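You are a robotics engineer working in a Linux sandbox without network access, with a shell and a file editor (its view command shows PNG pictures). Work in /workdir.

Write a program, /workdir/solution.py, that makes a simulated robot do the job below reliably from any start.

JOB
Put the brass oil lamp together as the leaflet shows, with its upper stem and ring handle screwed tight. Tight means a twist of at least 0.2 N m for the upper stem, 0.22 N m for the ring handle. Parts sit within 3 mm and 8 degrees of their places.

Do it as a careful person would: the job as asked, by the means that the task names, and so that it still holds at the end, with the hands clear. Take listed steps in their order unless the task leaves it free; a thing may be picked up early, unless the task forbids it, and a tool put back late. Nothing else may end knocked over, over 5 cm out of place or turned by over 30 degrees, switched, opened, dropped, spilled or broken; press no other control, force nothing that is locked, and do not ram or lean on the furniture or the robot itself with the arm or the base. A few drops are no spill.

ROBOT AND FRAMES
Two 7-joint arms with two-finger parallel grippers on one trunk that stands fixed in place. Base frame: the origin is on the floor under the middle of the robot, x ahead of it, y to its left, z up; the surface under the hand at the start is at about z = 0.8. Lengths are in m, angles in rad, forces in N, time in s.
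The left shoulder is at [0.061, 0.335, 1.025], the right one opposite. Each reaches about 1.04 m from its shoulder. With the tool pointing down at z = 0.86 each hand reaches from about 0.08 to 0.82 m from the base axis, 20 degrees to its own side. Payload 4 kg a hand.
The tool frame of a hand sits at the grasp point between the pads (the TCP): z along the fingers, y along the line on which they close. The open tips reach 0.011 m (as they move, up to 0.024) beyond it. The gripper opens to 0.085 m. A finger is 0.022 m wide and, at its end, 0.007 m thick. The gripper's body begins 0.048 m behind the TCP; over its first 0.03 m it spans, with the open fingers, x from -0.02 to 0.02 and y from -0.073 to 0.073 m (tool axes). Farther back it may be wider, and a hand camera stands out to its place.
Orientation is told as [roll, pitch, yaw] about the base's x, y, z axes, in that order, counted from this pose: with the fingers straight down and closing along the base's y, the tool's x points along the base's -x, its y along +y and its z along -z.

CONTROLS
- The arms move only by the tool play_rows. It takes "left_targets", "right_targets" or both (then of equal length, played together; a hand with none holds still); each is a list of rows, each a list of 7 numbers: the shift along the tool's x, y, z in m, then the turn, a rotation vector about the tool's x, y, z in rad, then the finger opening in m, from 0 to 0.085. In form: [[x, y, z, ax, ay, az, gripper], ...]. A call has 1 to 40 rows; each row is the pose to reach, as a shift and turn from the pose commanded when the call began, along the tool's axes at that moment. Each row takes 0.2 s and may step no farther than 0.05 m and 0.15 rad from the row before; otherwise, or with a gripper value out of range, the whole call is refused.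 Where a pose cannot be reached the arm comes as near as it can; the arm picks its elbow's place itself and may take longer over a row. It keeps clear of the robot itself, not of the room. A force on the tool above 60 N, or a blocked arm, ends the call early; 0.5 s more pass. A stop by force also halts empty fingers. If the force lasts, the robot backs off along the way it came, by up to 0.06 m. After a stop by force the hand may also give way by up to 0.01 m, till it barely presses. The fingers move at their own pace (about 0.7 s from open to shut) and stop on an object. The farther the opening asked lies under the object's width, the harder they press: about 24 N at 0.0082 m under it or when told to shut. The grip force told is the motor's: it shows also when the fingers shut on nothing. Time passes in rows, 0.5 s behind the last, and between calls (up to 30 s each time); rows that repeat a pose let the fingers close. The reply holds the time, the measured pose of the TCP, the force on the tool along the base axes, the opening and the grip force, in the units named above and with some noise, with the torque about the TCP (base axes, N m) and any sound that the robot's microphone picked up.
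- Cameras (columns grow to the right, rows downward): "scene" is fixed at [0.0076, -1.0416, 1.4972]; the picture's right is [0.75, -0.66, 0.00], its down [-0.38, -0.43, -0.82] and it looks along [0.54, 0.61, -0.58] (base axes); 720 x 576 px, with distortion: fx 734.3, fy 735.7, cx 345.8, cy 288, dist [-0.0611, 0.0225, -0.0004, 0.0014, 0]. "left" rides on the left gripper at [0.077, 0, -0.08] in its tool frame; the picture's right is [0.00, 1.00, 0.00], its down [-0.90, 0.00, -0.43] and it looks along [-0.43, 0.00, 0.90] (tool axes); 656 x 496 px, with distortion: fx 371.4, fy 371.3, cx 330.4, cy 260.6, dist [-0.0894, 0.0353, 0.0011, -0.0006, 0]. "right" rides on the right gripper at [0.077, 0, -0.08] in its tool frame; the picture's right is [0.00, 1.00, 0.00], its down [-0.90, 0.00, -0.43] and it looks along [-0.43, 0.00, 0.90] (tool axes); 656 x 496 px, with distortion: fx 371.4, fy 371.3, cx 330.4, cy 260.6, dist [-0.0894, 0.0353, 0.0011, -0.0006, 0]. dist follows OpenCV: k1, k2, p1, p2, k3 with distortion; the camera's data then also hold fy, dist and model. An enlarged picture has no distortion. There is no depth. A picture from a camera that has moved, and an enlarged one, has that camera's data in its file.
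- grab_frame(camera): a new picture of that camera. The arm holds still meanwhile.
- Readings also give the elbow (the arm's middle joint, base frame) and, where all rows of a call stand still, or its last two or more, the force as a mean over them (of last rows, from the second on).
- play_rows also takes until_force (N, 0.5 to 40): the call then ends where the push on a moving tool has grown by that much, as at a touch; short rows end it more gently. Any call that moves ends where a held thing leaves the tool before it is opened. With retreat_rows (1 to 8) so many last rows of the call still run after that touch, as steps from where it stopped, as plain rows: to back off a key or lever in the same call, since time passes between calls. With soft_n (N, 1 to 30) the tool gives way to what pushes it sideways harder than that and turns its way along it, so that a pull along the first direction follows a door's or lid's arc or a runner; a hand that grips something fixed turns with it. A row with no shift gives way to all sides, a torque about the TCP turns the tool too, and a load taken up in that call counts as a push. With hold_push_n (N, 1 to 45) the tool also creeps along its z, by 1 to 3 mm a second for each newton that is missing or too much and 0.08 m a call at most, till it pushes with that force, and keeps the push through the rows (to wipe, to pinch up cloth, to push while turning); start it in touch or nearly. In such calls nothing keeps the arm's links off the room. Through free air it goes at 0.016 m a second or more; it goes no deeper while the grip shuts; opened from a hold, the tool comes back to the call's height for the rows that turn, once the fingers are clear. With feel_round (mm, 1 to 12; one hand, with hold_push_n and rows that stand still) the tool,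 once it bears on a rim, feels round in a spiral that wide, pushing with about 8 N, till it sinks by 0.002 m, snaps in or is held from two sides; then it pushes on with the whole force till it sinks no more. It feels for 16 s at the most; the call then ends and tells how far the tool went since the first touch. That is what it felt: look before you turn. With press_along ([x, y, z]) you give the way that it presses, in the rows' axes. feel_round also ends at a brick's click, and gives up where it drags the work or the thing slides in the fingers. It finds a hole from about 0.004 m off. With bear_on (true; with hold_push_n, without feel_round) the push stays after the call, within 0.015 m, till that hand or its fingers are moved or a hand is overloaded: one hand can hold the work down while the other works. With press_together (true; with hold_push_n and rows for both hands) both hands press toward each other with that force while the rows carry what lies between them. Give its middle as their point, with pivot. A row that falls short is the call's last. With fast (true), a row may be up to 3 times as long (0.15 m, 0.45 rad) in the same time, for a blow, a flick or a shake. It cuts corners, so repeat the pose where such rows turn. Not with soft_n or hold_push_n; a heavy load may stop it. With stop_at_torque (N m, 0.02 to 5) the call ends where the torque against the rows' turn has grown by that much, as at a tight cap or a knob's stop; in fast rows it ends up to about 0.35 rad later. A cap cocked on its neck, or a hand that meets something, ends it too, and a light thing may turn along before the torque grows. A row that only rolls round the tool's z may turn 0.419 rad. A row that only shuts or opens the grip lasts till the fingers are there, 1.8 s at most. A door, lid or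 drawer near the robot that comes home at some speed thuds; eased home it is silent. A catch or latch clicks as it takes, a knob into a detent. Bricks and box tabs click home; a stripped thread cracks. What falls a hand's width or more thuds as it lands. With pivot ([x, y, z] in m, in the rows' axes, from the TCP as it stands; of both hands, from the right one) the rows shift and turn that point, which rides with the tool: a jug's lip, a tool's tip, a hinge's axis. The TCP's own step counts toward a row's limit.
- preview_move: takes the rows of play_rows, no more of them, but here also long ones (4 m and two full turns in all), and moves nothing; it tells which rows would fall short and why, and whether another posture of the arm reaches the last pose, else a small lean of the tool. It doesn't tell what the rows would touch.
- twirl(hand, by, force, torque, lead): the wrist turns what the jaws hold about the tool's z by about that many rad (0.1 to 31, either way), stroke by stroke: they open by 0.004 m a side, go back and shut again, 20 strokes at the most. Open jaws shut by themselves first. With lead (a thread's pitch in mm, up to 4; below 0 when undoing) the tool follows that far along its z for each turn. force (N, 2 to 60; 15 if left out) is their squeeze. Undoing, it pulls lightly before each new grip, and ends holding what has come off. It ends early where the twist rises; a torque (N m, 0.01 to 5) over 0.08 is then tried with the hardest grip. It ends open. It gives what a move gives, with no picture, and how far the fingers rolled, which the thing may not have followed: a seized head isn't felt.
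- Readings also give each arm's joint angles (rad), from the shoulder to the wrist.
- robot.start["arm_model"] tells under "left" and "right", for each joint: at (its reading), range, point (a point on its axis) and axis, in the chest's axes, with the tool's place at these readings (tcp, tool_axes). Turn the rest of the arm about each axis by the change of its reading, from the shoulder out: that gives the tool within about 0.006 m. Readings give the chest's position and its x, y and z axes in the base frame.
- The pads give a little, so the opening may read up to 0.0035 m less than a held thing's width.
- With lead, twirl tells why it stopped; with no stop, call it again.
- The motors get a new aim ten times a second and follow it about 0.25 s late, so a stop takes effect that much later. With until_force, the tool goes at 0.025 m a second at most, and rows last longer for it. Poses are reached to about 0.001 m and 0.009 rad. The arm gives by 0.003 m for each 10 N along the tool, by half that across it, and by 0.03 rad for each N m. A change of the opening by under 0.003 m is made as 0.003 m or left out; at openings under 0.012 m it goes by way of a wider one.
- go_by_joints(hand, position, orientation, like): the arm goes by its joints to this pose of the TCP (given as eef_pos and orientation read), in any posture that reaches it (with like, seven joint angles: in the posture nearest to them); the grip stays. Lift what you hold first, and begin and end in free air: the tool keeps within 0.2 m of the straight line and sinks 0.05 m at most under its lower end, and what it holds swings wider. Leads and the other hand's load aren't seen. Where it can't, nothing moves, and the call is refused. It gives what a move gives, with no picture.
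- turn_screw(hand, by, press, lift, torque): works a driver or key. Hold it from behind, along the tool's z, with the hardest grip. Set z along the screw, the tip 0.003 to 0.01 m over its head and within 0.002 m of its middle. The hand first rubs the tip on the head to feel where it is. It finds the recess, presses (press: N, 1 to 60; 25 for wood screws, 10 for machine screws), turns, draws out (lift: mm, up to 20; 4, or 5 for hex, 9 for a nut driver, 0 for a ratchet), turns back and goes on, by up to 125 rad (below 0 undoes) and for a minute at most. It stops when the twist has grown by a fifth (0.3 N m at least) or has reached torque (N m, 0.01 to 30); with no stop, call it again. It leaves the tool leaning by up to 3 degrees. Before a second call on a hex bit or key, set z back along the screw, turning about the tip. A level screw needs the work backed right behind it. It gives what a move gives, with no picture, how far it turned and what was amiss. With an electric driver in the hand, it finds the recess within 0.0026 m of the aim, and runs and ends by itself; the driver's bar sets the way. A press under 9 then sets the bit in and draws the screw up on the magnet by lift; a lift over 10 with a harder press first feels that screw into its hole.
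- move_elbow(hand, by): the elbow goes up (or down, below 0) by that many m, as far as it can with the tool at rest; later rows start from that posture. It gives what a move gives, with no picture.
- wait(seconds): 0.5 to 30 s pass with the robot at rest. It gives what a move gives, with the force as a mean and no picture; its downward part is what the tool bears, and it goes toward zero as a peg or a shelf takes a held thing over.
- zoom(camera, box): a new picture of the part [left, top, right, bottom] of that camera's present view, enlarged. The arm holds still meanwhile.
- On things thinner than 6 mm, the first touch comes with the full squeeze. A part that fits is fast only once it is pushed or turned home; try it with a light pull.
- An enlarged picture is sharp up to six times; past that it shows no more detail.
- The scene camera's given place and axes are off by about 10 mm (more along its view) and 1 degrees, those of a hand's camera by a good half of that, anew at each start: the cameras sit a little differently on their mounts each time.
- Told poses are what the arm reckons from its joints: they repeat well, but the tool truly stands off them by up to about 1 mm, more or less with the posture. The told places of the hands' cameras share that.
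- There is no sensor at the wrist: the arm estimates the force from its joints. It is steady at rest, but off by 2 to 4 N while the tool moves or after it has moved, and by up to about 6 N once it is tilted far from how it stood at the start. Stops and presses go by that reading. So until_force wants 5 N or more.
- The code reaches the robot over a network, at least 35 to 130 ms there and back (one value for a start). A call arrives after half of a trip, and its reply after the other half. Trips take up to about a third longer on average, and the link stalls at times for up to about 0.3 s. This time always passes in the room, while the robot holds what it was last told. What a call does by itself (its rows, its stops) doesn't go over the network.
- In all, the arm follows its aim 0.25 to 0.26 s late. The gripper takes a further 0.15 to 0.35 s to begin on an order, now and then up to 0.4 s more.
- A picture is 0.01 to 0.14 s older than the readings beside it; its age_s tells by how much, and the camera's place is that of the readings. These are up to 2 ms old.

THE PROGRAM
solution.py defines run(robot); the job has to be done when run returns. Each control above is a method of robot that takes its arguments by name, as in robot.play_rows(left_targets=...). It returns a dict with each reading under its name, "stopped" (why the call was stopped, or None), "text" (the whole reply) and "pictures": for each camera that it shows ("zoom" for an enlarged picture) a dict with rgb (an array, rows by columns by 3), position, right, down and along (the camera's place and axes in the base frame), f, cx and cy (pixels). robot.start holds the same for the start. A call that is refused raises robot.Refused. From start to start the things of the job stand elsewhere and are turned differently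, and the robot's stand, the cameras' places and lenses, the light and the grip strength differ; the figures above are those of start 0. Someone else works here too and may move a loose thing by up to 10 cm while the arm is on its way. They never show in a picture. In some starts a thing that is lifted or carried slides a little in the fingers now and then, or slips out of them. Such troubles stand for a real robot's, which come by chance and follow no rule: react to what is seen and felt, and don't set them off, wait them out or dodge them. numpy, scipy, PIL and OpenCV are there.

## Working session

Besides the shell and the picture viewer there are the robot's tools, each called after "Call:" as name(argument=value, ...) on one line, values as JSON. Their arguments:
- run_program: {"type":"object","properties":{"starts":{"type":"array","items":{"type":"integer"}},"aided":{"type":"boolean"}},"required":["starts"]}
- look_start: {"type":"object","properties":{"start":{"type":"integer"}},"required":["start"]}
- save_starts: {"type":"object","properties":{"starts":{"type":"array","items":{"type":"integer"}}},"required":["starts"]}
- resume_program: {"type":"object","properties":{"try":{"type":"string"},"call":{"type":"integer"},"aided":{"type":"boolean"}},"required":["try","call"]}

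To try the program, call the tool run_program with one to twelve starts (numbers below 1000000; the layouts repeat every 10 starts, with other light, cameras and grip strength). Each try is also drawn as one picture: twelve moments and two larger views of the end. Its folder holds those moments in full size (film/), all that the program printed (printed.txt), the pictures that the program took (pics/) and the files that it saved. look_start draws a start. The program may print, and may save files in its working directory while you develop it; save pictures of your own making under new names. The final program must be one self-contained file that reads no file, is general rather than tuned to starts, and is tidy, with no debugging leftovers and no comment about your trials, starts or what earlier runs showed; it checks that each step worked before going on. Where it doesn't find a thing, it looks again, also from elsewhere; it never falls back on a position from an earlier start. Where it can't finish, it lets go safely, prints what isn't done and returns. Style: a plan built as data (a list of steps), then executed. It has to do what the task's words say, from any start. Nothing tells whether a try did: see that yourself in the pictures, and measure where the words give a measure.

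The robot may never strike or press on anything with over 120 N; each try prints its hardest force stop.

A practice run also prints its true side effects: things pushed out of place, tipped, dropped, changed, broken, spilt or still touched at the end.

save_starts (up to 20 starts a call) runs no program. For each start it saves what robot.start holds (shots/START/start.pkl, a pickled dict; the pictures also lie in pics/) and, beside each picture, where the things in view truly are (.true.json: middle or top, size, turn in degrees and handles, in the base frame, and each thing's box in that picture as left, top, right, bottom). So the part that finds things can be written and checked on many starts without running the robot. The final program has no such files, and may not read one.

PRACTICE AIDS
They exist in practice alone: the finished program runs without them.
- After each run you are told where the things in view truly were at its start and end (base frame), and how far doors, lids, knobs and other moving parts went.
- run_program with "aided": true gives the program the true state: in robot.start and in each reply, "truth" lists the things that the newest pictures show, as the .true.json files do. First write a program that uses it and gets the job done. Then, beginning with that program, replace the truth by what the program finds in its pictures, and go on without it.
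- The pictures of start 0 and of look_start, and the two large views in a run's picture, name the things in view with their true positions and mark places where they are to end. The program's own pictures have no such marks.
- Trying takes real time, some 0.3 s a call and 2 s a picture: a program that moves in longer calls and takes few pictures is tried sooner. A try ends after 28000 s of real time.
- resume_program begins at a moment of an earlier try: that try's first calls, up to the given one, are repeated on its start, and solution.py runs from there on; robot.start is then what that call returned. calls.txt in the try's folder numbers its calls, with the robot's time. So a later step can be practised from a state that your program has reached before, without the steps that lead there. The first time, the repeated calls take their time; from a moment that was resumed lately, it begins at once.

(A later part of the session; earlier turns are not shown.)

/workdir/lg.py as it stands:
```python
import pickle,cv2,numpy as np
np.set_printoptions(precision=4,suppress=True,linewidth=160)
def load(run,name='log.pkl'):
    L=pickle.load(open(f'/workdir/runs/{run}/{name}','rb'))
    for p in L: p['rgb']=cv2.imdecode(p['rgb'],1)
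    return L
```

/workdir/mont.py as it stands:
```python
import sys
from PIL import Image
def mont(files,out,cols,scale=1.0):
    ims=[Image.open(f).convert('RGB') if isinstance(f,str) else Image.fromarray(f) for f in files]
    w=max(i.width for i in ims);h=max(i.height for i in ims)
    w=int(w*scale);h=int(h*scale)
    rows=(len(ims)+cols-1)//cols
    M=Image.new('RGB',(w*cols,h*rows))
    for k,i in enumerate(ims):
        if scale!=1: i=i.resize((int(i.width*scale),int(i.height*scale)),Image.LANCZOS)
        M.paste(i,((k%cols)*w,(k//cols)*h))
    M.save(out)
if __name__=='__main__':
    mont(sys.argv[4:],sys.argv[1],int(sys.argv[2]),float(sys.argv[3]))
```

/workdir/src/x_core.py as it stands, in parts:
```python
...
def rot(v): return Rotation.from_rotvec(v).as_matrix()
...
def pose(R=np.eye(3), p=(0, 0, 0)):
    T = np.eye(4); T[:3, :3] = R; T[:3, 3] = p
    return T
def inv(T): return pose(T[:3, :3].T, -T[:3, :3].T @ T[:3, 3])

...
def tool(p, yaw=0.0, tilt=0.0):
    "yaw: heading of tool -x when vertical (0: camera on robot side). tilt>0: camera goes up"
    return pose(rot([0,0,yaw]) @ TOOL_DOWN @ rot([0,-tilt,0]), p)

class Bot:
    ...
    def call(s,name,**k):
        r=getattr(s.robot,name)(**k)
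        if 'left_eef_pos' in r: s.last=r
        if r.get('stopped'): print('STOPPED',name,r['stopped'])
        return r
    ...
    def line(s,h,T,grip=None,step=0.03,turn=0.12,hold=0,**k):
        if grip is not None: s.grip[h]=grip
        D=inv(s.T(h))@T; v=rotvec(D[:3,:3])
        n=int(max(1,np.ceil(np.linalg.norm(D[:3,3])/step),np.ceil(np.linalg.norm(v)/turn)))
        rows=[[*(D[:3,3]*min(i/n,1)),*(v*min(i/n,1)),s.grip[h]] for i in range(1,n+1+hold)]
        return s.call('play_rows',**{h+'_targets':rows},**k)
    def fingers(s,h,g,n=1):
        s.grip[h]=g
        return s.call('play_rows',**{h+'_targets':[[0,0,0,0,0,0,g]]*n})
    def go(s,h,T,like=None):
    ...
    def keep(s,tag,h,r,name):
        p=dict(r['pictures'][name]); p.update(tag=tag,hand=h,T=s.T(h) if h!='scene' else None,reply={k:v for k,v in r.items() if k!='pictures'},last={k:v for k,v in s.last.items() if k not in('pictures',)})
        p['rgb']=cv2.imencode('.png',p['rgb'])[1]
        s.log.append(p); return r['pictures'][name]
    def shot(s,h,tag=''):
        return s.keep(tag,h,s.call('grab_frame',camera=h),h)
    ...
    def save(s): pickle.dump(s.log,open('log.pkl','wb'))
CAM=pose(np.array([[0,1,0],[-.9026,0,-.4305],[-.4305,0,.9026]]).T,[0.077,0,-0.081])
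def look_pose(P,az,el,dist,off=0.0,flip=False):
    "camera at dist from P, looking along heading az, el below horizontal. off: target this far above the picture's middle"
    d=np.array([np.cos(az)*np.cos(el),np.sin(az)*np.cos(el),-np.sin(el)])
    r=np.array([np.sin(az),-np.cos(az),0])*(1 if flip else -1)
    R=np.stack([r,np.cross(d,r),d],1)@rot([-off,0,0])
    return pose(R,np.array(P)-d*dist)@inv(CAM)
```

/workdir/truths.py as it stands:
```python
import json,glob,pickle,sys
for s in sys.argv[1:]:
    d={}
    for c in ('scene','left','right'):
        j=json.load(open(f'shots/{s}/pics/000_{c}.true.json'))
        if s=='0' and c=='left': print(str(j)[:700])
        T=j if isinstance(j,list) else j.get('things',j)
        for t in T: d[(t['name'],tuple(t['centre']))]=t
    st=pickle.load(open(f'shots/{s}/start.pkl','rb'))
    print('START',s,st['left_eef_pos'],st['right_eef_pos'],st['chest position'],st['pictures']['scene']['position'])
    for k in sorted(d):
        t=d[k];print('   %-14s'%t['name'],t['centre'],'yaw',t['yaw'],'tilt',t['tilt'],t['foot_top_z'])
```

View /workdir/tmp/a.png

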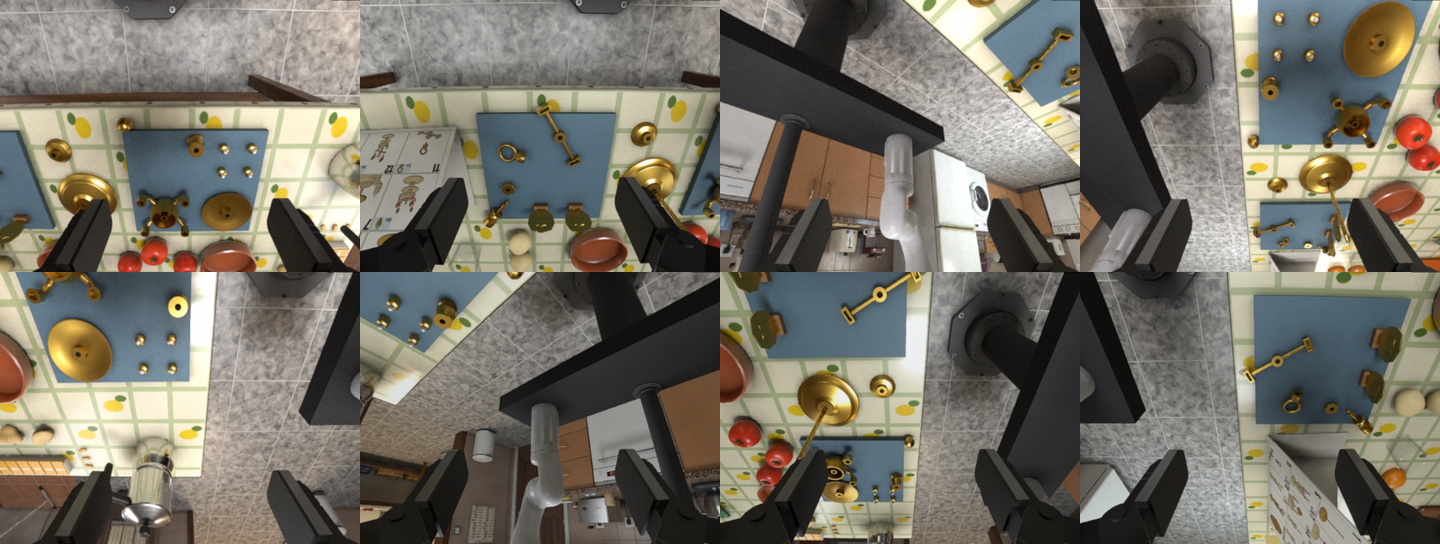

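View /workdir/tmp/b.png

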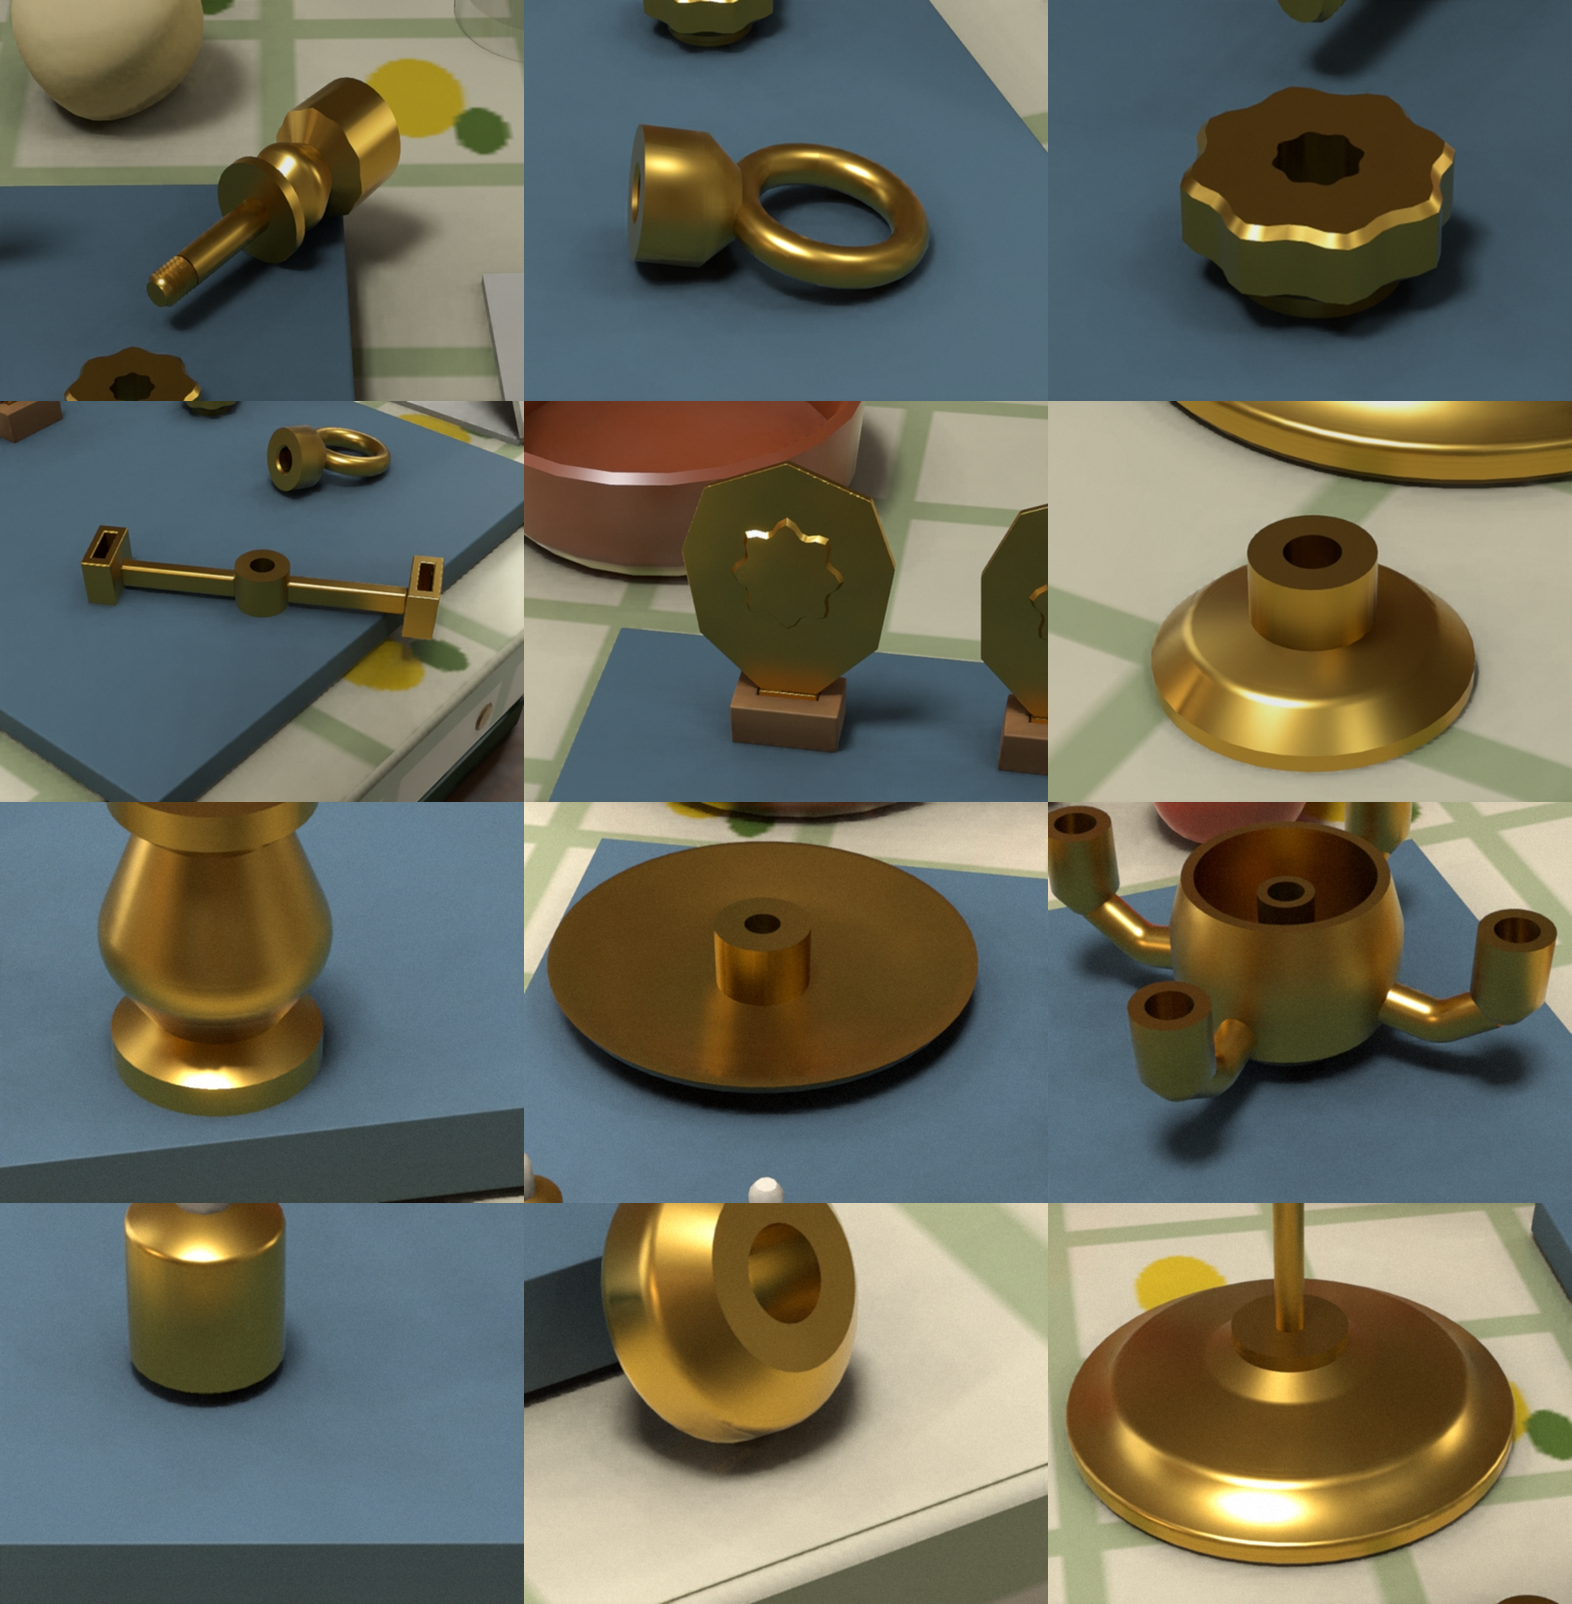

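```bash
cd /workdir; sed -i 's/TOOL_DOWN @ rot(\[0,-tilt,0\])/TOOL_DOWN @ rot([0,tilt,0])/; s/^        print(.go.,h.*$//' src/x_core.py; cat > tmp/e1.py <<'EOF'
def run(robot):
    t0=time.time()
    b=Bot(robot); d=np.radians
    park={h:tool([.45,.48*s,1.13],np.pi,d(25)) for h,s in (('left',1),('right',-1))}
    try:
      for h in park:
        b.keep('survey',h,robot.start,h)
        T=b.T(h); T[2,3]=1.15; b.line(h,T); b.go(h,park[h])
      for h,s in (('left',1),('right',-1)):
        for x,y,yaw,tilt in ((.5,.44,0,35),(.68,.42,-30,30),(.74,.25,0,30),(.58,.25,0,25),(.65,.05,-25,30),(.50,0.02,50,35),(.55,.12,90,20),(.55,.32,-80,20),(.45,.25,0,50)):
            if b.go(h,tool([x,y*s,1.11],np.pi+d(yaw)*s,d(tilt))):
                b.shot(h,'survey')
        b.go(h,park[h])
      print('real',time.time()-t0)
    finally: b.save()
EOF
cat src/x_core.py tmp/e1.py > solution.py
```

```text
(no output)
```

Call:
run_program(starts=[0,1,3,7], aided=true)

```text
start 0: the program ran to its end; ended at 108 s after 42 calls; force stops 0; side effects: none; picture: runs/005_start0/film.png
truly, at the start (base frame, m): lamp foot middle [0.65, -0.06, 0.886], turned -90.0 degrees; baluster middle [0.509, 0.169, 0.833], turned -5.0 degrees; drip pan middle [0.675, 0.24, 0.822], turned -90.0 degrees; brass bead middle [0.478, 0.046, 0.814], turned -65.0 degrees; oil font middle [0.66, 0.11, 0.834], turned -45.0 degrees; wick holder middle [0.52, 0.27, 0.822], turned -90.0 degrees; wick holder middle [0.52, 0.22, 0.822], turned -90.0 degrees; wick holder middle [0.57, 0.27, 0.822], turned -90.0 degrees; wick holder middle [0.57, 0.22, 0.822], turned -90.0 degrees; font lid middle [0.535, -0.095, 0.81], turned -62.0 degrees; shade bar middle [0.53, -0.261, 0.822],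 turned 30.0 degrees; fluted collar middle [0.646, -0.362, 0.82], turned 92.0 degrees; lamp shade middle [0.7, -0.22, 0.85], turned 0.0 degrees; lamp shade middle [0.7, -0.295, 0.85], turned 0.0 degrees; upper stem middle [0.708, -0.39, 0.826], turned 56.0 degrees; ring handle middle [0.565, -0.351, 0.822], turned -12.0 degrees
truly, at the end (base frame, m): lamp foot middle [0.65, -0.06, 0.886], turned -90.0 degrees; baluster middle [0.509, 0.169, 0.833], turned -5.0 degrees; drip pan middle [0.675, 0.24, 0.822], turned -90.0 degrees; brass bead middle [0.478, 0.046, 0.814], turned -65.0 degrees; oil font middle [0.66, 0.11, 0.834], turned -45.0 degrees; wick holder middle [0.52, 0.27, 0.822], turned -90.0 degrees; wick holder middle [0.52, 0.22, 0.822], turned -90.0 degrees; wick holder middle [0.57, 0.27, 0.822], turned -90.0 degrees; wick holder middle [0.57, 0.22, 0.822], turned -90.0 degrees; font lid middle [0.535, -0.095, 0.81], turned -62.0 degrees; shade bar middle [0.53, -0.261, 0.822], turned 30.0 degrees; fluted collar middle [0.646, -0.362, 0.82], turned 92.0 degrees; lamp shade middle [0.7, -0.22, 0.85], turned 0.0 degrees; lamp shade middle [0.7, -0.295, 0.85], turned 0.0 degrees; upper stem middle [0.708, -0.39, 0.826], turned 56.0 degrees; ring handle middle [0.565, -0.351, 0.822], turned -12.0 degrees
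real 110.10793328285217

start 1: the program ran to its end; ended at 105 s after 42 calls; force stops 0; side effects: none; picture: runs/005_start1/film.png
truly, at the start (base frame, m): lamp foot middle [0.7, -0.01, 0.886], turned -90.0 degrees; baluster middle [0.585, 0.2, 0.833], turned -90.0 degrees; drip pan middle [0.68, 0.355, 0.821], turned -96.0 degrees; brass bead middle [0.562, 0.123, 0.823], turned -165.0 degrees; oil font middle [0.71, 0.16, 0.834], turned -45.0 degrees; wick holder middle [0.57, 0.32, 0.822], turned -90.0 degrees; wick holder middle [0.57, 0.27, 0.822], turned -90.0 degrees; wick holder middle [0.556, 0.382, 0.808], turned 177.0 degrees; wick holder middle [0.62, 0.27, 0.822], turned -90.0 degrees; font lid middle [0.605, -0.135, 0.824], turned 150.0 degrees; shade bar middle [0.666, -0.207, 0.822], turned -93.0 degrees; fluted collar middle [0.659, -0.338, 0.82], turned -157.0 degrees; lamp shade middle [0.752, -0.181, 0.85], turned -3.0 degrees; lamp shade middle [0.748, -0.256, 0.85], turned -3.0 degrees; upper stem middle [0.567, -0.24, 0.826], turned 90.0 degrees; ring handle middle [0.711, -0.265, 0.822], turned -39.0 degrees
truly, at the end (base frame, m): lamp foot middle [0.7, -0.01, 0.886], turned -90.0 degrees; baluster middle [0.585, 0.2, 0.833], turned -90.0 degrees; drip pan middle [0.68, 0.355, 0.821], turned -96.0 degrees; brass bead middle [0.562, 0.123, 0.823], turned -165.0 degrees; oil font middle [0.71, 0.16, 0.834], turned -45.0 degrees; wick holder middle [0.57, 0.32, 0.822], turned -90.0 degrees; wick holder middle [0.57, 0.27, 0.822], turned -90.0 degrees; wick holder middle [0.556, 0.382, 0.808], turned 177.0 degrees; wick holder middle [0.62, 0.27, 0.822], turned -90.0 degrees; font lid middle [0.605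, -0.135, 0.824], turned 150.0 degrees; shade bar middle [0.666, -0.207, 0.822], turned -93.0 degrees; fluted collar middle [0.659, -0.338, 0.82], turned -157.0 degrees; lamp shade middle [0.752, -0.181, 0.85], turned -3.0 degrees; lamp shade middle [0.748, -0.256, 0.85], turned -3.0 degrees; upper stem middle [0.567, -0.24, 0.826], turned 90.0 degrees; ring handle middle [0.711, -0.265, 0.822], turned -39.0 degrees
real 107.35412216186523

start 3: the program ran to its end; ended at 106 s after 42 calls; force stops 0; side effects: none; picture: runs/005_start3/film.png
truly, at the start (base frame, m): lamp foot middle [0.674, -0.021, 0.886], turned -91.0 degrees; baluster middle [0.516, 0.234, 0.833], turned -18.0 degrees; drip pan middle [0.669, 0.339, 0.822], turned 178.0 degrees; brass bead middle [0.535, 0.135, 0.823], turned -90.0 degrees; oil font middle [0.666, 0.174, 0.834], turned 91.0 degrees; wick holder middle [0.52, 0.32, 0.822], turned -90.0 degrees; wick holder middle [0.539, 0.081, 0.818], turned -64.0 degrees; wick holder middle [0.55, 0.359, 0.818], turned 25.0 degrees; wick holder middle [0.482, 0.176, 0.818], turned 76.0 degrees; font lid middle [0.525, -0.146, 0.824], turned -67.0 degrees; shade bar middle [0.615, -0.2, 0.822], turned -90.0 degrees; fluted collar middle [0.621, -0.394, 0.806], turned 36.0 degrees; lamp shade middle [0.7, -0.17, 0.85], turned 0.0 degrees; lamp shade middle [0.7, -0.245, 0.85], turned 0.0 degrees; upper stem middle [0.736, -0.348, 0.828], turned -33.0 degrees; ring handle middle [0.559, -0.344, 0.821], turned 13.0 degrees
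truly, at the end (base frame, m): lamp foot middle [0.674, -0.021, 0.886], turned -91.0 degrees; baluster middle [0.516, 0.234, 0.833], turned -18.0 degrees; drip pan middle [0.669, 0.339, 0.822], turned 178.0 degrees; brass bead middle [0.535, 0.135, 0.823], turned -90.0 degrees; oil font middle [0.666, 0.174, 0.834], turned 91.0 degrees; wick holder middle [0.52, 0.32, 0.822], turned -90.0 degrees; wick holder middle [0.539, 0.081, 0.818], turned -64.0 degrees; wick holder middle [0.55, 0.359, 0.818], turned 25.0 degrees; wick holder middle [0.482, 0.176, 0.818], turned 76.0 degrees; font lid middle [0.525, -0.146, 0.824], turned -67.0 degrees; shade bar middle [0.615, -0.2, 0.822], turned -90.0 degrees; fluted collar middle [0.621, -0.394, 0.806], turned 36.0 degrees; lamp shade middle [0.7, -0.17, 0.85], turned 0.0 degrees; lamp shade middle [0.7, -0.245, 0.85], turned 0.0 degrees; upper stem middle [0.736, -0.348, 0.828], turned -33.0 degrees; ring handle middle [0.559, -0.344, 0.821], turned 13.0 degrees
real 109.21878790855408

start 7: the program ran to its end; ended at 103 s after 42 calls; force stops 0; side effects: none; picture: runs/005_start7/film.png
truly, at the start (base frame, m): lamp foot middle [0.65, -0.017, 0.886], turned -88.0 degrees; baluster middle [0.566, 0.268, 0.833], turned -139.0 degrees; drip pan middle [0.728, 0.341, 0.822], turned -26.0 degrees; brass bead middle [0.542, 0.172, 0.823], turned -68.0 degrees; oil font middle [0.71, 0.16, 0.834], turned -45.0 degrees; wick holder middle [0.57, 0.32, 0.822], turned -90.0 degrees; wick holder middle [0.532, 0.354, 0.818], turned 102.0 degrees; wick holder middle [0.62, 0.32, 0.822], turned -90.0 degrees; wick holder middle [0.58, 0.082, 0.818], turned -76.0 degrees; font lid middle [0.688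, -0.202, 0.824], turned -107.0 degrees; shade bar middle [0.678, -0.295, 0.822], turned -172.0 degrees; fluted collar middle [0.724, -0.123, 0.82], turned 168.0 degrees; lamp shade middle [0.756, -0.169, 0.85], turned 0.0 degrees; lamp shade middle [0.757, -0.244, 0.85], turned 0.0 degrees; upper stem middle [0.786, -0.379, 0.812], turned -79.0 degrees; ring handle middle [0.603, -0.367, 0.817], turned 57.0 degrees
truly, at the end (base frame, m): lamp foot middle [0.65, -0.017, 0.886], turned -88.0 degrees; baluster middle [0.566, 0.268, 0.833], turned -139.0 degrees; drip pan middle [0.728, 0.341, 0.822], turned -26.0 degrees; brass bead middle [0.542, 0.172, 0.823], turned -68.0 degrees; oil font middle [0.71, 0.16, 0.834], turned -45.0 degrees; wick holder middle [0.57, 0.32, 0.822], turned -90.0 degrees; wick holder middle [0.532, 0.354, 0.818], turned 102.0 degrees; wick holder middle [0.62, 0.32, 0.822], turned -90.0 degrees; wick holder middle [0.58, 0.082, 0.818], turned -76.0 degrees; font lid middle [0.688, -0.202, 0.824], turned -107.0 degrees; shade bar middle [0.678, -0.295, 0.822], turned -172.0 degrees; fluted collar middle [0.724, -0.123, 0.82], turned 168.0 degrees; lamp shade middle [0.756, -0.169, 0.85], turned 0.0 degrees; lamp shade middle [0.757, -0.244, 0.85], turned 0.0 degrees; ring handle middle [0.603, -0.367, 0.817], turned 57.0 degrees; coffee pot middle [0.64, 0.53, 0.9], turned -40.0 degrees
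real 106.55206251144409
```

```bash
cd /workdir; ls runs
```

```text
002_start0
003_start0
004_start0
005_start0
005_start1
005_start3
005_start7
```

```bash
cd /workdir; python3 - <<'EOF'
from lg import *
from mont import mont
L=load('005_start7')
mont([p['rgb'] for p in L[2:]],'tmp/a.png',4,0.6)
for p in L:
    T=p['T'];R=T[:3,:3]
    from scipy.spatial.transform import Rotation as Ro
    Rc=np.stack([p['right'],p['down'],p['along']],1)
    CAMR=np.array([[0,1,0],[-.9026,0,-.4305],[-.4305,0,.9026]]).T
    print(p['hand'],(p['position']-T[:3,3]-R@[.077,0,-.081])*1000,Ro.from_matrix(Rc@(R@CAMR).T).as_rotvec()*1000,T[:3,3])
EOF
```

```text
left [-0.7383 -1.7457 -0.2458] [-0.9301 -0.3268  2.093 ] [0.431  0.1614 1.1236]
right [0.7 0.9 0.2] [-1.1006 -0.0903  0.9075] [ 0.422  -0.1826  1.1488]
left [-0.2209 -1.5059 -0.1855] [-1.1192  0.0283  2.0261] [0.4999 0.4401 1.1102]
left [-0.3956 -1.753  -0.153 ] [-1.4411  0.2921  1.0219] [0.6799 0.4203 1.1092]
left [-0.1409 -1.6014 -0.1582] [-0.9175  0.2763  0.8505] [0.7401 0.2501 1.1103]
left [-0.7523 -1.4823  0.1478] [-1.8081 -0.3411  0.6368] [0.5801 0.2503 1.1104]
left [-0.2316 -1.7269 -0.4728] [-2.097   0.1039  1.8383] [0.6504 0.0489 1.1092]
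left [-0.4856 -0.9882 -0.0188] [-1.0229 -0.0564  1.8256] [0.5001 0.0201 1.1099]
left [-0.9609 -1.3638 -0.258 ] [ 0.5917 -0.4846  1.4044] [0.5497 0.1204 1.1097]
left [-1.005  -2.1184 -0.0368] [-1.1381  0.0396  2.6556] [0.55   0.3199 1.1102]
left [-0.3739 -1.6808  0.1795] [-1.3074 -1.0254  0.4397] [0.4499 0.2505 1.1098]
right [1.2791 0.7698 0.4148] [-0.4232 -1.094   2.6631] [ 0.5    -0.4398  1.1102]
right [0.7999 1.1757 0.7939] [-1.3372 -0.876   1.1444] [ 0.6802 -0.4201  1.1098]
right [1.1705 0.6494 0.3162] [-1.3429 -1.1206  0.947 ] [ 0.7401 -0.2499  1.1105]
right [0.9048 0.5095 0.3955] [-1.2111 -0.4468  1.044 ] [ 0.58   -0.2496  1.1102]
right [1.2302 1.2809 0.4159] [-1.6181 -1.1421  1.7391] [ 0.6496 -0.051   1.1101]
right [0.9876 0.4326 0.315 ] [-1.2469 -1.084   0.7179] [ 0.5006 -0.0201  1.1103]
right [1.0051 0.5707 0.3775] [-1.6804  1.0377  0.8562] [ 0.5502 -0.1203  1.1099]
right [0.3334 1.1729 0.377 ] [-1.0256 -0.3658  1.3417] [ 0.5503 -0.3195  1.1101]
right [1.6477 0.6331 0.6036] [-0.9055 -0.0528  1.9835] [ 0.4504 -0.2505  1.1104]
```

View /workdir/tmp/a.png

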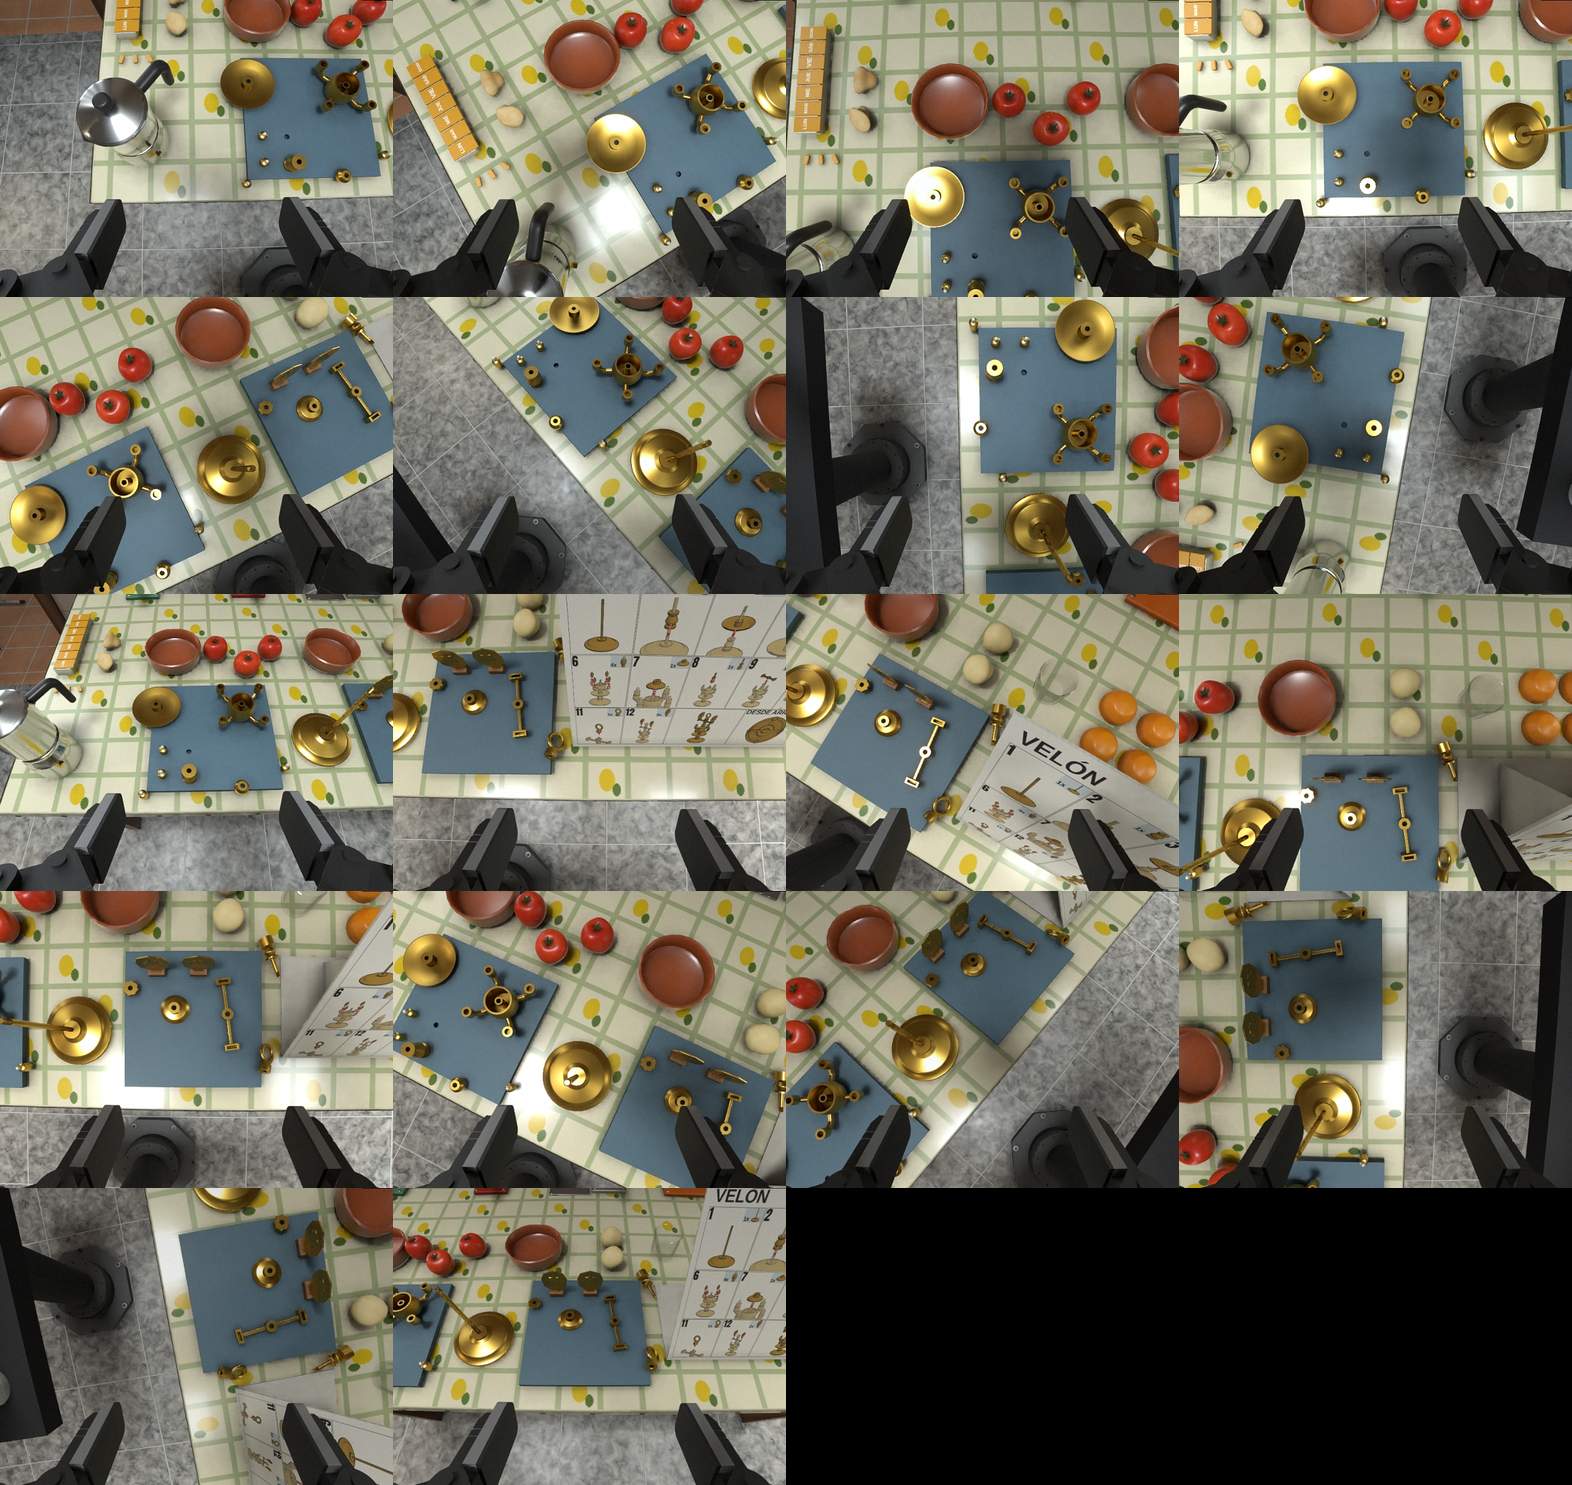

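```bash
cd /workdir; cat > tmp/cal.py <<'EOF'
import sys; sys.path[:0]=['/workdir','/workdir/src']
from lg import *
from x_core import *
from scipy.optimize import least_squares
class View:
    def __init__(s,p,use_eef=False):
        s.hand=p['hand'];s.tag=p['tag']
        s.K=np.array([[p['f'],0,p['cx']],[0,p.get('fy',p['f']),p['cy']],[0,0,1]])
        s.rgb=cv2.undistort(p['rgb'],s.K,np.array(p['dist'])) if 'dist' in p else p['rgb']
        R=Rotation.from_matrix(np.stack([p['right'],p['down'],p['along']],1)).as_matrix()
        s.told=pose(R,p['position']) if not use_eef else p['T']@CAM
        s.told[:3,:3]=Rotation.from_matrix(s.told[:3,:3]).as_matrix()
        s.T=s.told.copy(); s.eef=p['T']
    def project(s,P):
        x=(P-s.T[:3,3])@s.T[:3,:3]@s.K.T
        return x[...,:2]/x[...,2:],x[...,2]
    def rays(s,uv): return np.concatenate([uv,np.ones(uv.shape[:-1]+(1,))],-1)@np.linalg.inv(s.K).T
X0,Y0,NX,NY=0.40,-0.62,650,1270
def ortho(v,z):
    H=v.K@inv(v.T)[:3]@np.array([[0,.001,X0],[.001,0,Y0],[0,0,z],[0,0,1]])
    g=v.rgb.astype(np.float32)@np.float32([.3,.3,.4])
    ok=np.zeros(g.shape,np.uint8); ok[8:330,8:-8]=1; ok[330:-8,200:460]=1
    fl=cv2.INTER_LINEAR|cv2.WARP_INVERSE_MAP
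    o=cv2.warpPerspective(np.log(g+10),H,(NY,NX),flags=fl); m=cv2.warpPerspective(ok,H,(NY,NX),flags=fl)
    return o,cv2.erode(m,np.ones((33,33)))
def tracks(V,z,reach):
    O=[ortho(v,z) for v in V]; taken=np.ones((NX,NY),np.uint8); obs=[];n=0;w=14
    taken[:40]=taken[-40:]=0;taken[:,:40]=taken[:,-40:]=0
    for i,(o,m) in enumerate(O):
        rgb=V[i].rgb
        pts=cv2.goodFeaturesToTrack(cv2.GaussianBlur(o,(0,0),1.5),150,0.002,28,mask=m&taken,blockSize=15)
        if pts is None: continue
        for c,r in pts.reshape(-1,2).astype(int):
            t=o[r-w:r+w+1,c-w:c+w+1]
            if t.std()>0.35: continue
            got=[]
            for j,(o2,m2) in enumerate(O):
                if not m2[r,c]: continue
                S=cv2.matchTemplate(o2[r-w-reach:r+w+reach+1,c-w-reach:c+w+reach+1],t,cv2.TM_CCOEFF_NORMED)
                a,b=np.unravel_index(S.argmax(),S.shape)
                if S[a,b]<0.85 or min(a,b)==0 or max(a,b)==2*reach: continue
                N=S[a-1:a+2,b-1:b+2]
                Hs=np.array([[N[0,1]+N[2,1]-2*N[1,1],(N[0,0]+N[2,2]-N[0,2]-N[2,0])/4],[0,N[1,0]+N[1,2]-2*N[1,1]]]);Hs[1,0]=Hs[0,1]
                if np.linalg.eigvalsh(Hs)[1]>-0.004: continue
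                da,db=-np.linalg.solve(Hs,[(N[2,1]-N[0,1])/2,(N[1,2]-N[1,0])/2]) if j!=i else (0,0)
                P=np.array([X0+(r+a+da-reach)*.001,Y0+(c+b+db-reach)*.001,z])
                got.append((n,j,*V[j].rays(V[j].project(P)[0])))
            if len(got)>=3: obs+=got;n+=1;cv2.circle(taken,(int(c),int(r)),20,0,-1)
    return np.array(obs)
def calibrate(V,verbose=True,extra=0):
    hands=['left','right'];x=np.zeros(13+extra)
    hv=np.array([hands.index(v.hand) for v in V]);told=np.array([v.told for v in V])
    def poses(x):
        M=np.array([pose(rot(x[6*k:6*k+3]),x[6*k+3:6*k+6]) for k in (0,1)])
        T=told@M[hv]
        if extra: T[:,:3,3]+=np.outer(hv-.5,x[13:16])
        return T
    for reach,scale in ((16,2.),(5,.5),(4,.3)):
        obs=tracks(V,0.8+x[12],reach);k=obs[:,0].astype(int);j=obs[:,1].astype(int);w=np.ones(len(k))
        def dev(x):
            T=poses(x)[j];d=np.einsum('nij,nj->ni',T[:,:3,:3],obs[:,2:])
            P=T[:,:2,3]+d[:,:2]*((0.8+x[12]-T[:,2,3])/d[:,2])[:,None]
            mean=np.stack([np.bincount(k,w*P[:,a])/np.bincount(k,w) for a in (0,1)],1)
            return (P-mean[k])*1000
        for it in range(12):
            r=dev(x);sc=scale*max(1,3-it*.5)
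            e=(r*r).sum(1); et=np.bincount(k,e*w)/np.bincount(k,w)
            w=1/(1+(e+et[k])/sc**2/2)**2
            J=np.stack([(dev(x+1e-5*u)-dev(x)).ravel()/1e-5 for u in np.eye(len(x))],1);W=np.repeat(w,2)
            A=J.T@(J*W[:,None])/scale**2+np.eye(len(x))/.01**2
            x=x-np.linalg.solve(A,J.T@(W*dev(x).ravel())/scale**2+x/.01**2)
        for v,T in zip(V,poses(x)): v.T=T
        r=dev(x);e=np.linalg.norm(r,axis=1)
        if verbose: print(reach,len(k),k.max(),'med',np.median(e).round(3),(x*1000).round(1))
    if verbose>1:
        for i,v in enumerate(V): print(v.hand,(j==i).sum(),np.median(r[j==i],0).round(2),np.median(e[j==i]).round(2))
    return x
if __name__=='__main__':
  for run in ('005_start0','005_start7','005_start1','005_start3'):
    L=load(run)
    for use,extra in ((False,0),(False,3),(True,3)):
        t=time.time();x=calibrate([View(p,use) for p in L],2 if run.endswith('0') and not use and extra else 1,extra);print('----',time.time()-t)
EOF
python3 tmp/cal.py | grep -v "^16\|^5 "
```

```text
4 1444 285 med 0.355 [-1.5 -3.5  3.1 -3.6 -6.   7.5 -1.7  6.1  3.1 -0.2  3.6  1.8  2.1]
---- 9.504217386245728
4 1417 278 med 0.284 [-1.7 -3.6  3.6 -3.6 -6.1  7.7 -2.   6.3  3.2 -0.5  3.4  1.7  1.9 -2.8 -1.2 -0.3]
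left 46 [-0.12  0.19] 0.47
right 47 [-0.  -0.1] 0.59
left 61 [-0.19  0.05] 0.29
left 74 [-0.27 -0.06] 0.39
left 91 [ 0.05 -0.02] 0.22
left 81 [0.11 0.18] 0.35
left 78 [-0.12  0.1 ] 0.35
left 85 [ 0.02 -0.03] 0.16
left 40 [-0.06 -0.13] 0.24
left 49 [ 0.11 -0.03] 0.23
left 129 [ 0.05 -0.07] 0.27
right 37 [ 0.   -0.01] 0.33
right 83 [ 0.03 -0.  ] 0.15
right 90 [-0.07  0.05] 0.23
right 70 [-0.03  0.34] 0.53
right 84 [ 0.17 -0.06] 0.26
right 68 [-0.07  0.03] 0.44
right 41 [ 0.05 -0.1 ] 0.53
right 42 [-0.17 -0.07] 0.62
right 121 [-0.   -0.04] 0.23
---- 9.393122673034668
4 1438 281 med 0.412 [-3.  -3.   3.8 -3.8 -7.3  8.7 -1.2  7.3  4.7 -0.5  3.6  1.6  0.6  0.7 -0.1 -0.5]
---- 9.346221208572388
4 1385 250 med 0.495 [ 4.4 -0.9 14.9 -1.9  1.2 -4.1  4.6 -5.9 -5.6 -1.9 -5.3  1.5  0.7]
---- 9.578201055526733
4 1379 251 med 0.35 [ 4.9 -1.1 15.7 -1.8  1.5 -3.6  2.4 -4.9 -4.2 -2.4 -6.7 -0.8  1.4 -1.8 -0.7 -1.7]
---- 10.801003456115723
4 1381 252 med 0.386 [ 4.  -1.  13.9 -1.6  0.5 -1.2  1.9 -5.2 -6.7 -2.3 -7.6  0.  -0.2  0.4  1.5 -2.6]
---- 10.07371711730957
4 1291 244 med 0.337 [ 3.3  1.4 -1.5  2.8  4.4 15.7  6.  -1.6 -8.4  0.5 -0.6 -1.8  1.6]
---- 9.364600896835327
4 1303 248 med 0.263 [ 3.1  1.5 -1.3  2.7  4.3 16.   5.9 -1.5 -8.4  0.4 -0.6 -1.9  1.5 -2.2  1.5 -0.3]
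---- 9.414871454238892
4 1301 245 med 0.349 [ 4.8  1.6 -3.3  2.6  4.6 17.7  5.2 -1.9 -9.6  0.8 -1.4 -1.5  0.6 -0.4 -0.2 -0.5]
---- 9.320969104766846
4 1513 297 med 0.493 [ 11.9  -4.6   1.3   2.5  -2.7   9.   12.3 -10.1  -5.5   1.   -3.1 -10.2   1.5]
---- 9.474388360977173
4 1499 293 med 0.414 [11.3 -5.   0.6  2.6 -3.   9.2 12.1 -8.3 -5.8  0.2 -3.1 -9.8  1.5  2.2  1.  -0.2]
---- 9.782529592514038
4 1489 292 med 0.488 [10.6 -4.3 -1.8  2.4 -3.7 10.  11.4 -7.3 -7.6 -0.1 -3.9 -8.   0.6  0.5 -0.4  0.4]
---- 9.013271570205688
```

```bash
cd /workdir
cat > tmp/e1.py <<'EOF'
def run(robot):
    b=Bot(robot); d=np.radians
    def rd(h,tag):
        p=b.shot(h,tag); T=b.T(h)
        print(tag,np.round(T[:3,3]*1000,1),b.last[h+'_orientation'],np.round((p['position']-T[:3,3]-T[:3,:3]@[.077,0,-.081])*1000,1),np.round(p['position']*1000,1),b.last[h+'_force'],b.last[h+'_moment'],b.last[h+'_finger_gap'])
    try:
      for h in ('left','right'):
        b.keep('survey',h,robot.start,h)
      b.go('left',tool([.5,.2,1.12],np.pi,d(25))); rd('left','arrive')
      for i in range(2): b.call('wait',seconds=0.5); rd('left','wait')
      for dx in (.0005,.0005,-.0005,-.001,.002,0):
        b.call('play_rows',left_targets=[[0,dx,0,0,0,0,.085]]); print(dx,b.last['left_eef_pos'],b.last['left_orientation'],b.last['time'])
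      b.go('left',tool([.55,.02,1.11],np.pi,d(44)))
      for g in (.085,.05,.025,.0):
        b.fingers('left',g); b.call('wait',seconds=0.5); rd('left','fingers%g'%g)
        b.keep('fz%g'%g,'left',b.call('zoom',camera='left',box=[130,260,530,496] if g>.04 else [240,300,420,440]),'zoom')
      b.fingers('left',.03)
      P=np.array([.5,.05,1.15])
      b.go('right',look_pose(P,d(90),d(5),.33,flip=True))
      for yaw,g in ((np.pi,.03),(np.pi/2,.03),(np.pi/2,.085),(-np.pi/2,.03)):
        b.fingers('left',g)
        b.go('left',tool([.5,.05,1.08],yaw,0)); b.call('wait',seconds=0.5)
        b.keep('grip%g'%g,'right',b.call('zoom',camera='right',box=[150,20,510,380]),'zoom'); b.log[-1]['other']=b.T('left')
    finally: b.save()
EOF
cat src/x_core.py tmp/e1.py > solution.py
```

```text
(no output)
```

Call:
run_program(starts=[0])

```text
start 0: the program crashed; ended at 32 s after 31 calls; force stops 0; side effects: none; picture: runs/006_start0/film.png
truly, at the start (base frame, m): lamp foot middle [0.65, -0.06, 0.886], turned -90.0 degrees; baluster middle [0.509, 0.169, 0.833], turned -5.0 degrees; drip pan middle [0.675, 0.24, 0.822], turned -90.0 degrees; brass bead middle [0.478, 0.046, 0.814], turned -65.0 degrees; oil font middle [0.66, 0.11, 0.834], turned -45.0 degrees; wick holder middle [0.52, 0.27, 0.822], turned -90.0 degrees; wick holder middle [0.52, 0.22, 0.822], turned -90.0 degrees; wick holder middle [0.57, 0.27, 0.822], turned -90.0 degrees; wick holder middle [0.57, 0.22, 0.822], turned -90.0 degrees; font lid middle [0.535, -0.095, 0.81], turned -62.0 degrees; shade bar middle [0.53, -0.261, 0.822], turned 30.0 degrees; fluted collar middle [0.646, -0.362, 0.82], turned 92.0 degrees; lamp shade middle [0.7, -0.22, 0.85], turned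 0.0 degrees; lamp shade middle [0.7, -0.295, 0.85], turned 0.0 degrees; upper stem middle [0.708, -0.39, 0.826], turned 56.0 degrees; ring handle middle [0.565, -0.351, 0.822], turned -12.0 degrees
truly, at the end (base frame, m): lamp foot middle [0.65, -0.06, 0.886], turned -90.0 degrees; baluster middle [0.509, 0.169, 0.833], turned -5.0 degrees; drip pan middle [0.675, 0.24, 0.822], turned -90.0 degrees; brass bead middle [0.478, 0.046, 0.814], turned -65.0 degrees; oil font middle [0.66, 0.11, 0.834], turned -45.0 degrees; wick holder middle [0.52, 0.27, 0.822], turned -90.0 degrees; wick holder middle [0.52, 0.22, 0.822], turned -90.0 degrees; wick holder middle [0.57, 0.27, 0.822], turned -90.0 degrees; wick holder middle [0.57, 0.22, 0.822], turned -90.0 degrees; font lid middle [0.535, -0.095, 0.81], turned -62.0 degrees; shade bar middle [0.53, -0.261, 0.822], turned 30.0 degrees; fluted collar middle [0.646, -0.362, 0.82], turned 92.0 degrees; lamp shade middle [0.7, -0.22, 0.85], turned 0.0 degrees; lamp shade middle [0.7, -0.295, 0.85], turned 0.0 degrees; upper stem middle [0.708, -0.39, 0.826], turned 56.0 degrees; ring handle middle [0.565, -0.351, 0.822], turned -12.0 degrees
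arrive [ 500.   200.2 1120.4] [-0.007, 0.437, 3.137] [-1.1 -1.2 -0.4] [ 534.4  198.3 1226. ] [0.0, 0.2, 0.1] [0.04, 0.07, -0.05] 0.0851
wait [ 500.   200.2 1120.3] [-0.007, 0.437, 3.137] [-1.1 -1.2 -0.3] [ 534.4  198.3 1226. ] [-0.1, 0.2, 0.2] [0.04, 0.07, -0.05] 0.0851
wait [ 500.   200.2 1120.3] [-0.007, 0.437, 3.137] [-1.1 -1.2 -0.3] [ 534.4  198.3 1226. ] [0.0, 0.4, 0.2] [0.03, 0.08, -0.06] 0.0851
0.0005 [0.5, 0.2002, 1.1203] [-0.007, 0.437, 3.137] 13.1
0.0005 [0.5003, 0.1987, 1.1203] [-0.007, 0.437, 3.137] 13.9
-0.0005 [0.5002, 0.1988, 1.1202] [-0.007, 0.437, 3.137] 14.7
-0.001 [0.4999, 0.2003, 1.1202] [-0.007, 0.437, 3.137] 15.6
0.002 [0.5002, 0.1986, 1.1203] [-0.007, 0.437, 3.137] 16.4
0 [0.5002, 0.1987, 1.1202] [-0.007, 0.437, 3.137] 17.2
fingers0.085 [ 550.5   19.9 1109.8] [0.003, 0.766, -3.142] [-1.2 -1.  -0.1] [ 548.6   19.1 1221.5] [-0.4, 0.6, 1.6] [0.11, 0.28, 0.12] 0.0851
fingers0.05 [ 550.5   19.8 1109.8] [0.003, 0.766, -3.142] [-1.2 -0.9 -0.1] [ 548.6   19.1 1221.5] [-0.3, 0.6, 1.6] [0.12, 0.3, 0.12] 0.0504
fingers0.025 [ 550.5   19.8 1109.8] [0.003, 0.766, -3.142] [-1.2 -0.9 -0.1] [ 548.6   19.1 1221.5] [-0.4, 0.6, 1.6] [0.13, 0.29, 0.12] 0.0253
fingers0 [ 550.5   19.8 1109.8] [0.003, 0.766, -3.142] [-1.2 -0.9 -0.1] [ 548.6   19.1 1221.5] [-0.3, 0.7, 1.6] [0.12, 0.31, 0.12] 0.0
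Traceback (most recent call last):
  File "solution.py", line 140, in run
    b.go('right',look_pose(P,d(90),d(5),.33,flip=True))
    ~~~~^^^^^^^^^^^^^^^^^^^^^^^^^^^^^^^^^^^^^^^^^^^^^^^
  File "solution.py", line 97, in go
    r=s.call('go_by_joints',hand=h,position=T[:3,3].tolist(),orientation=Rotation.from_matrix(T[:3,:3]@TOOL_DOWN).as_euler('xyz').tolist(),like=q.tolist())
  File "solution.py", line 76, in call
    r=getattr(s.robot,name)(**k)
Refused: it found no way there; nothing moved
```

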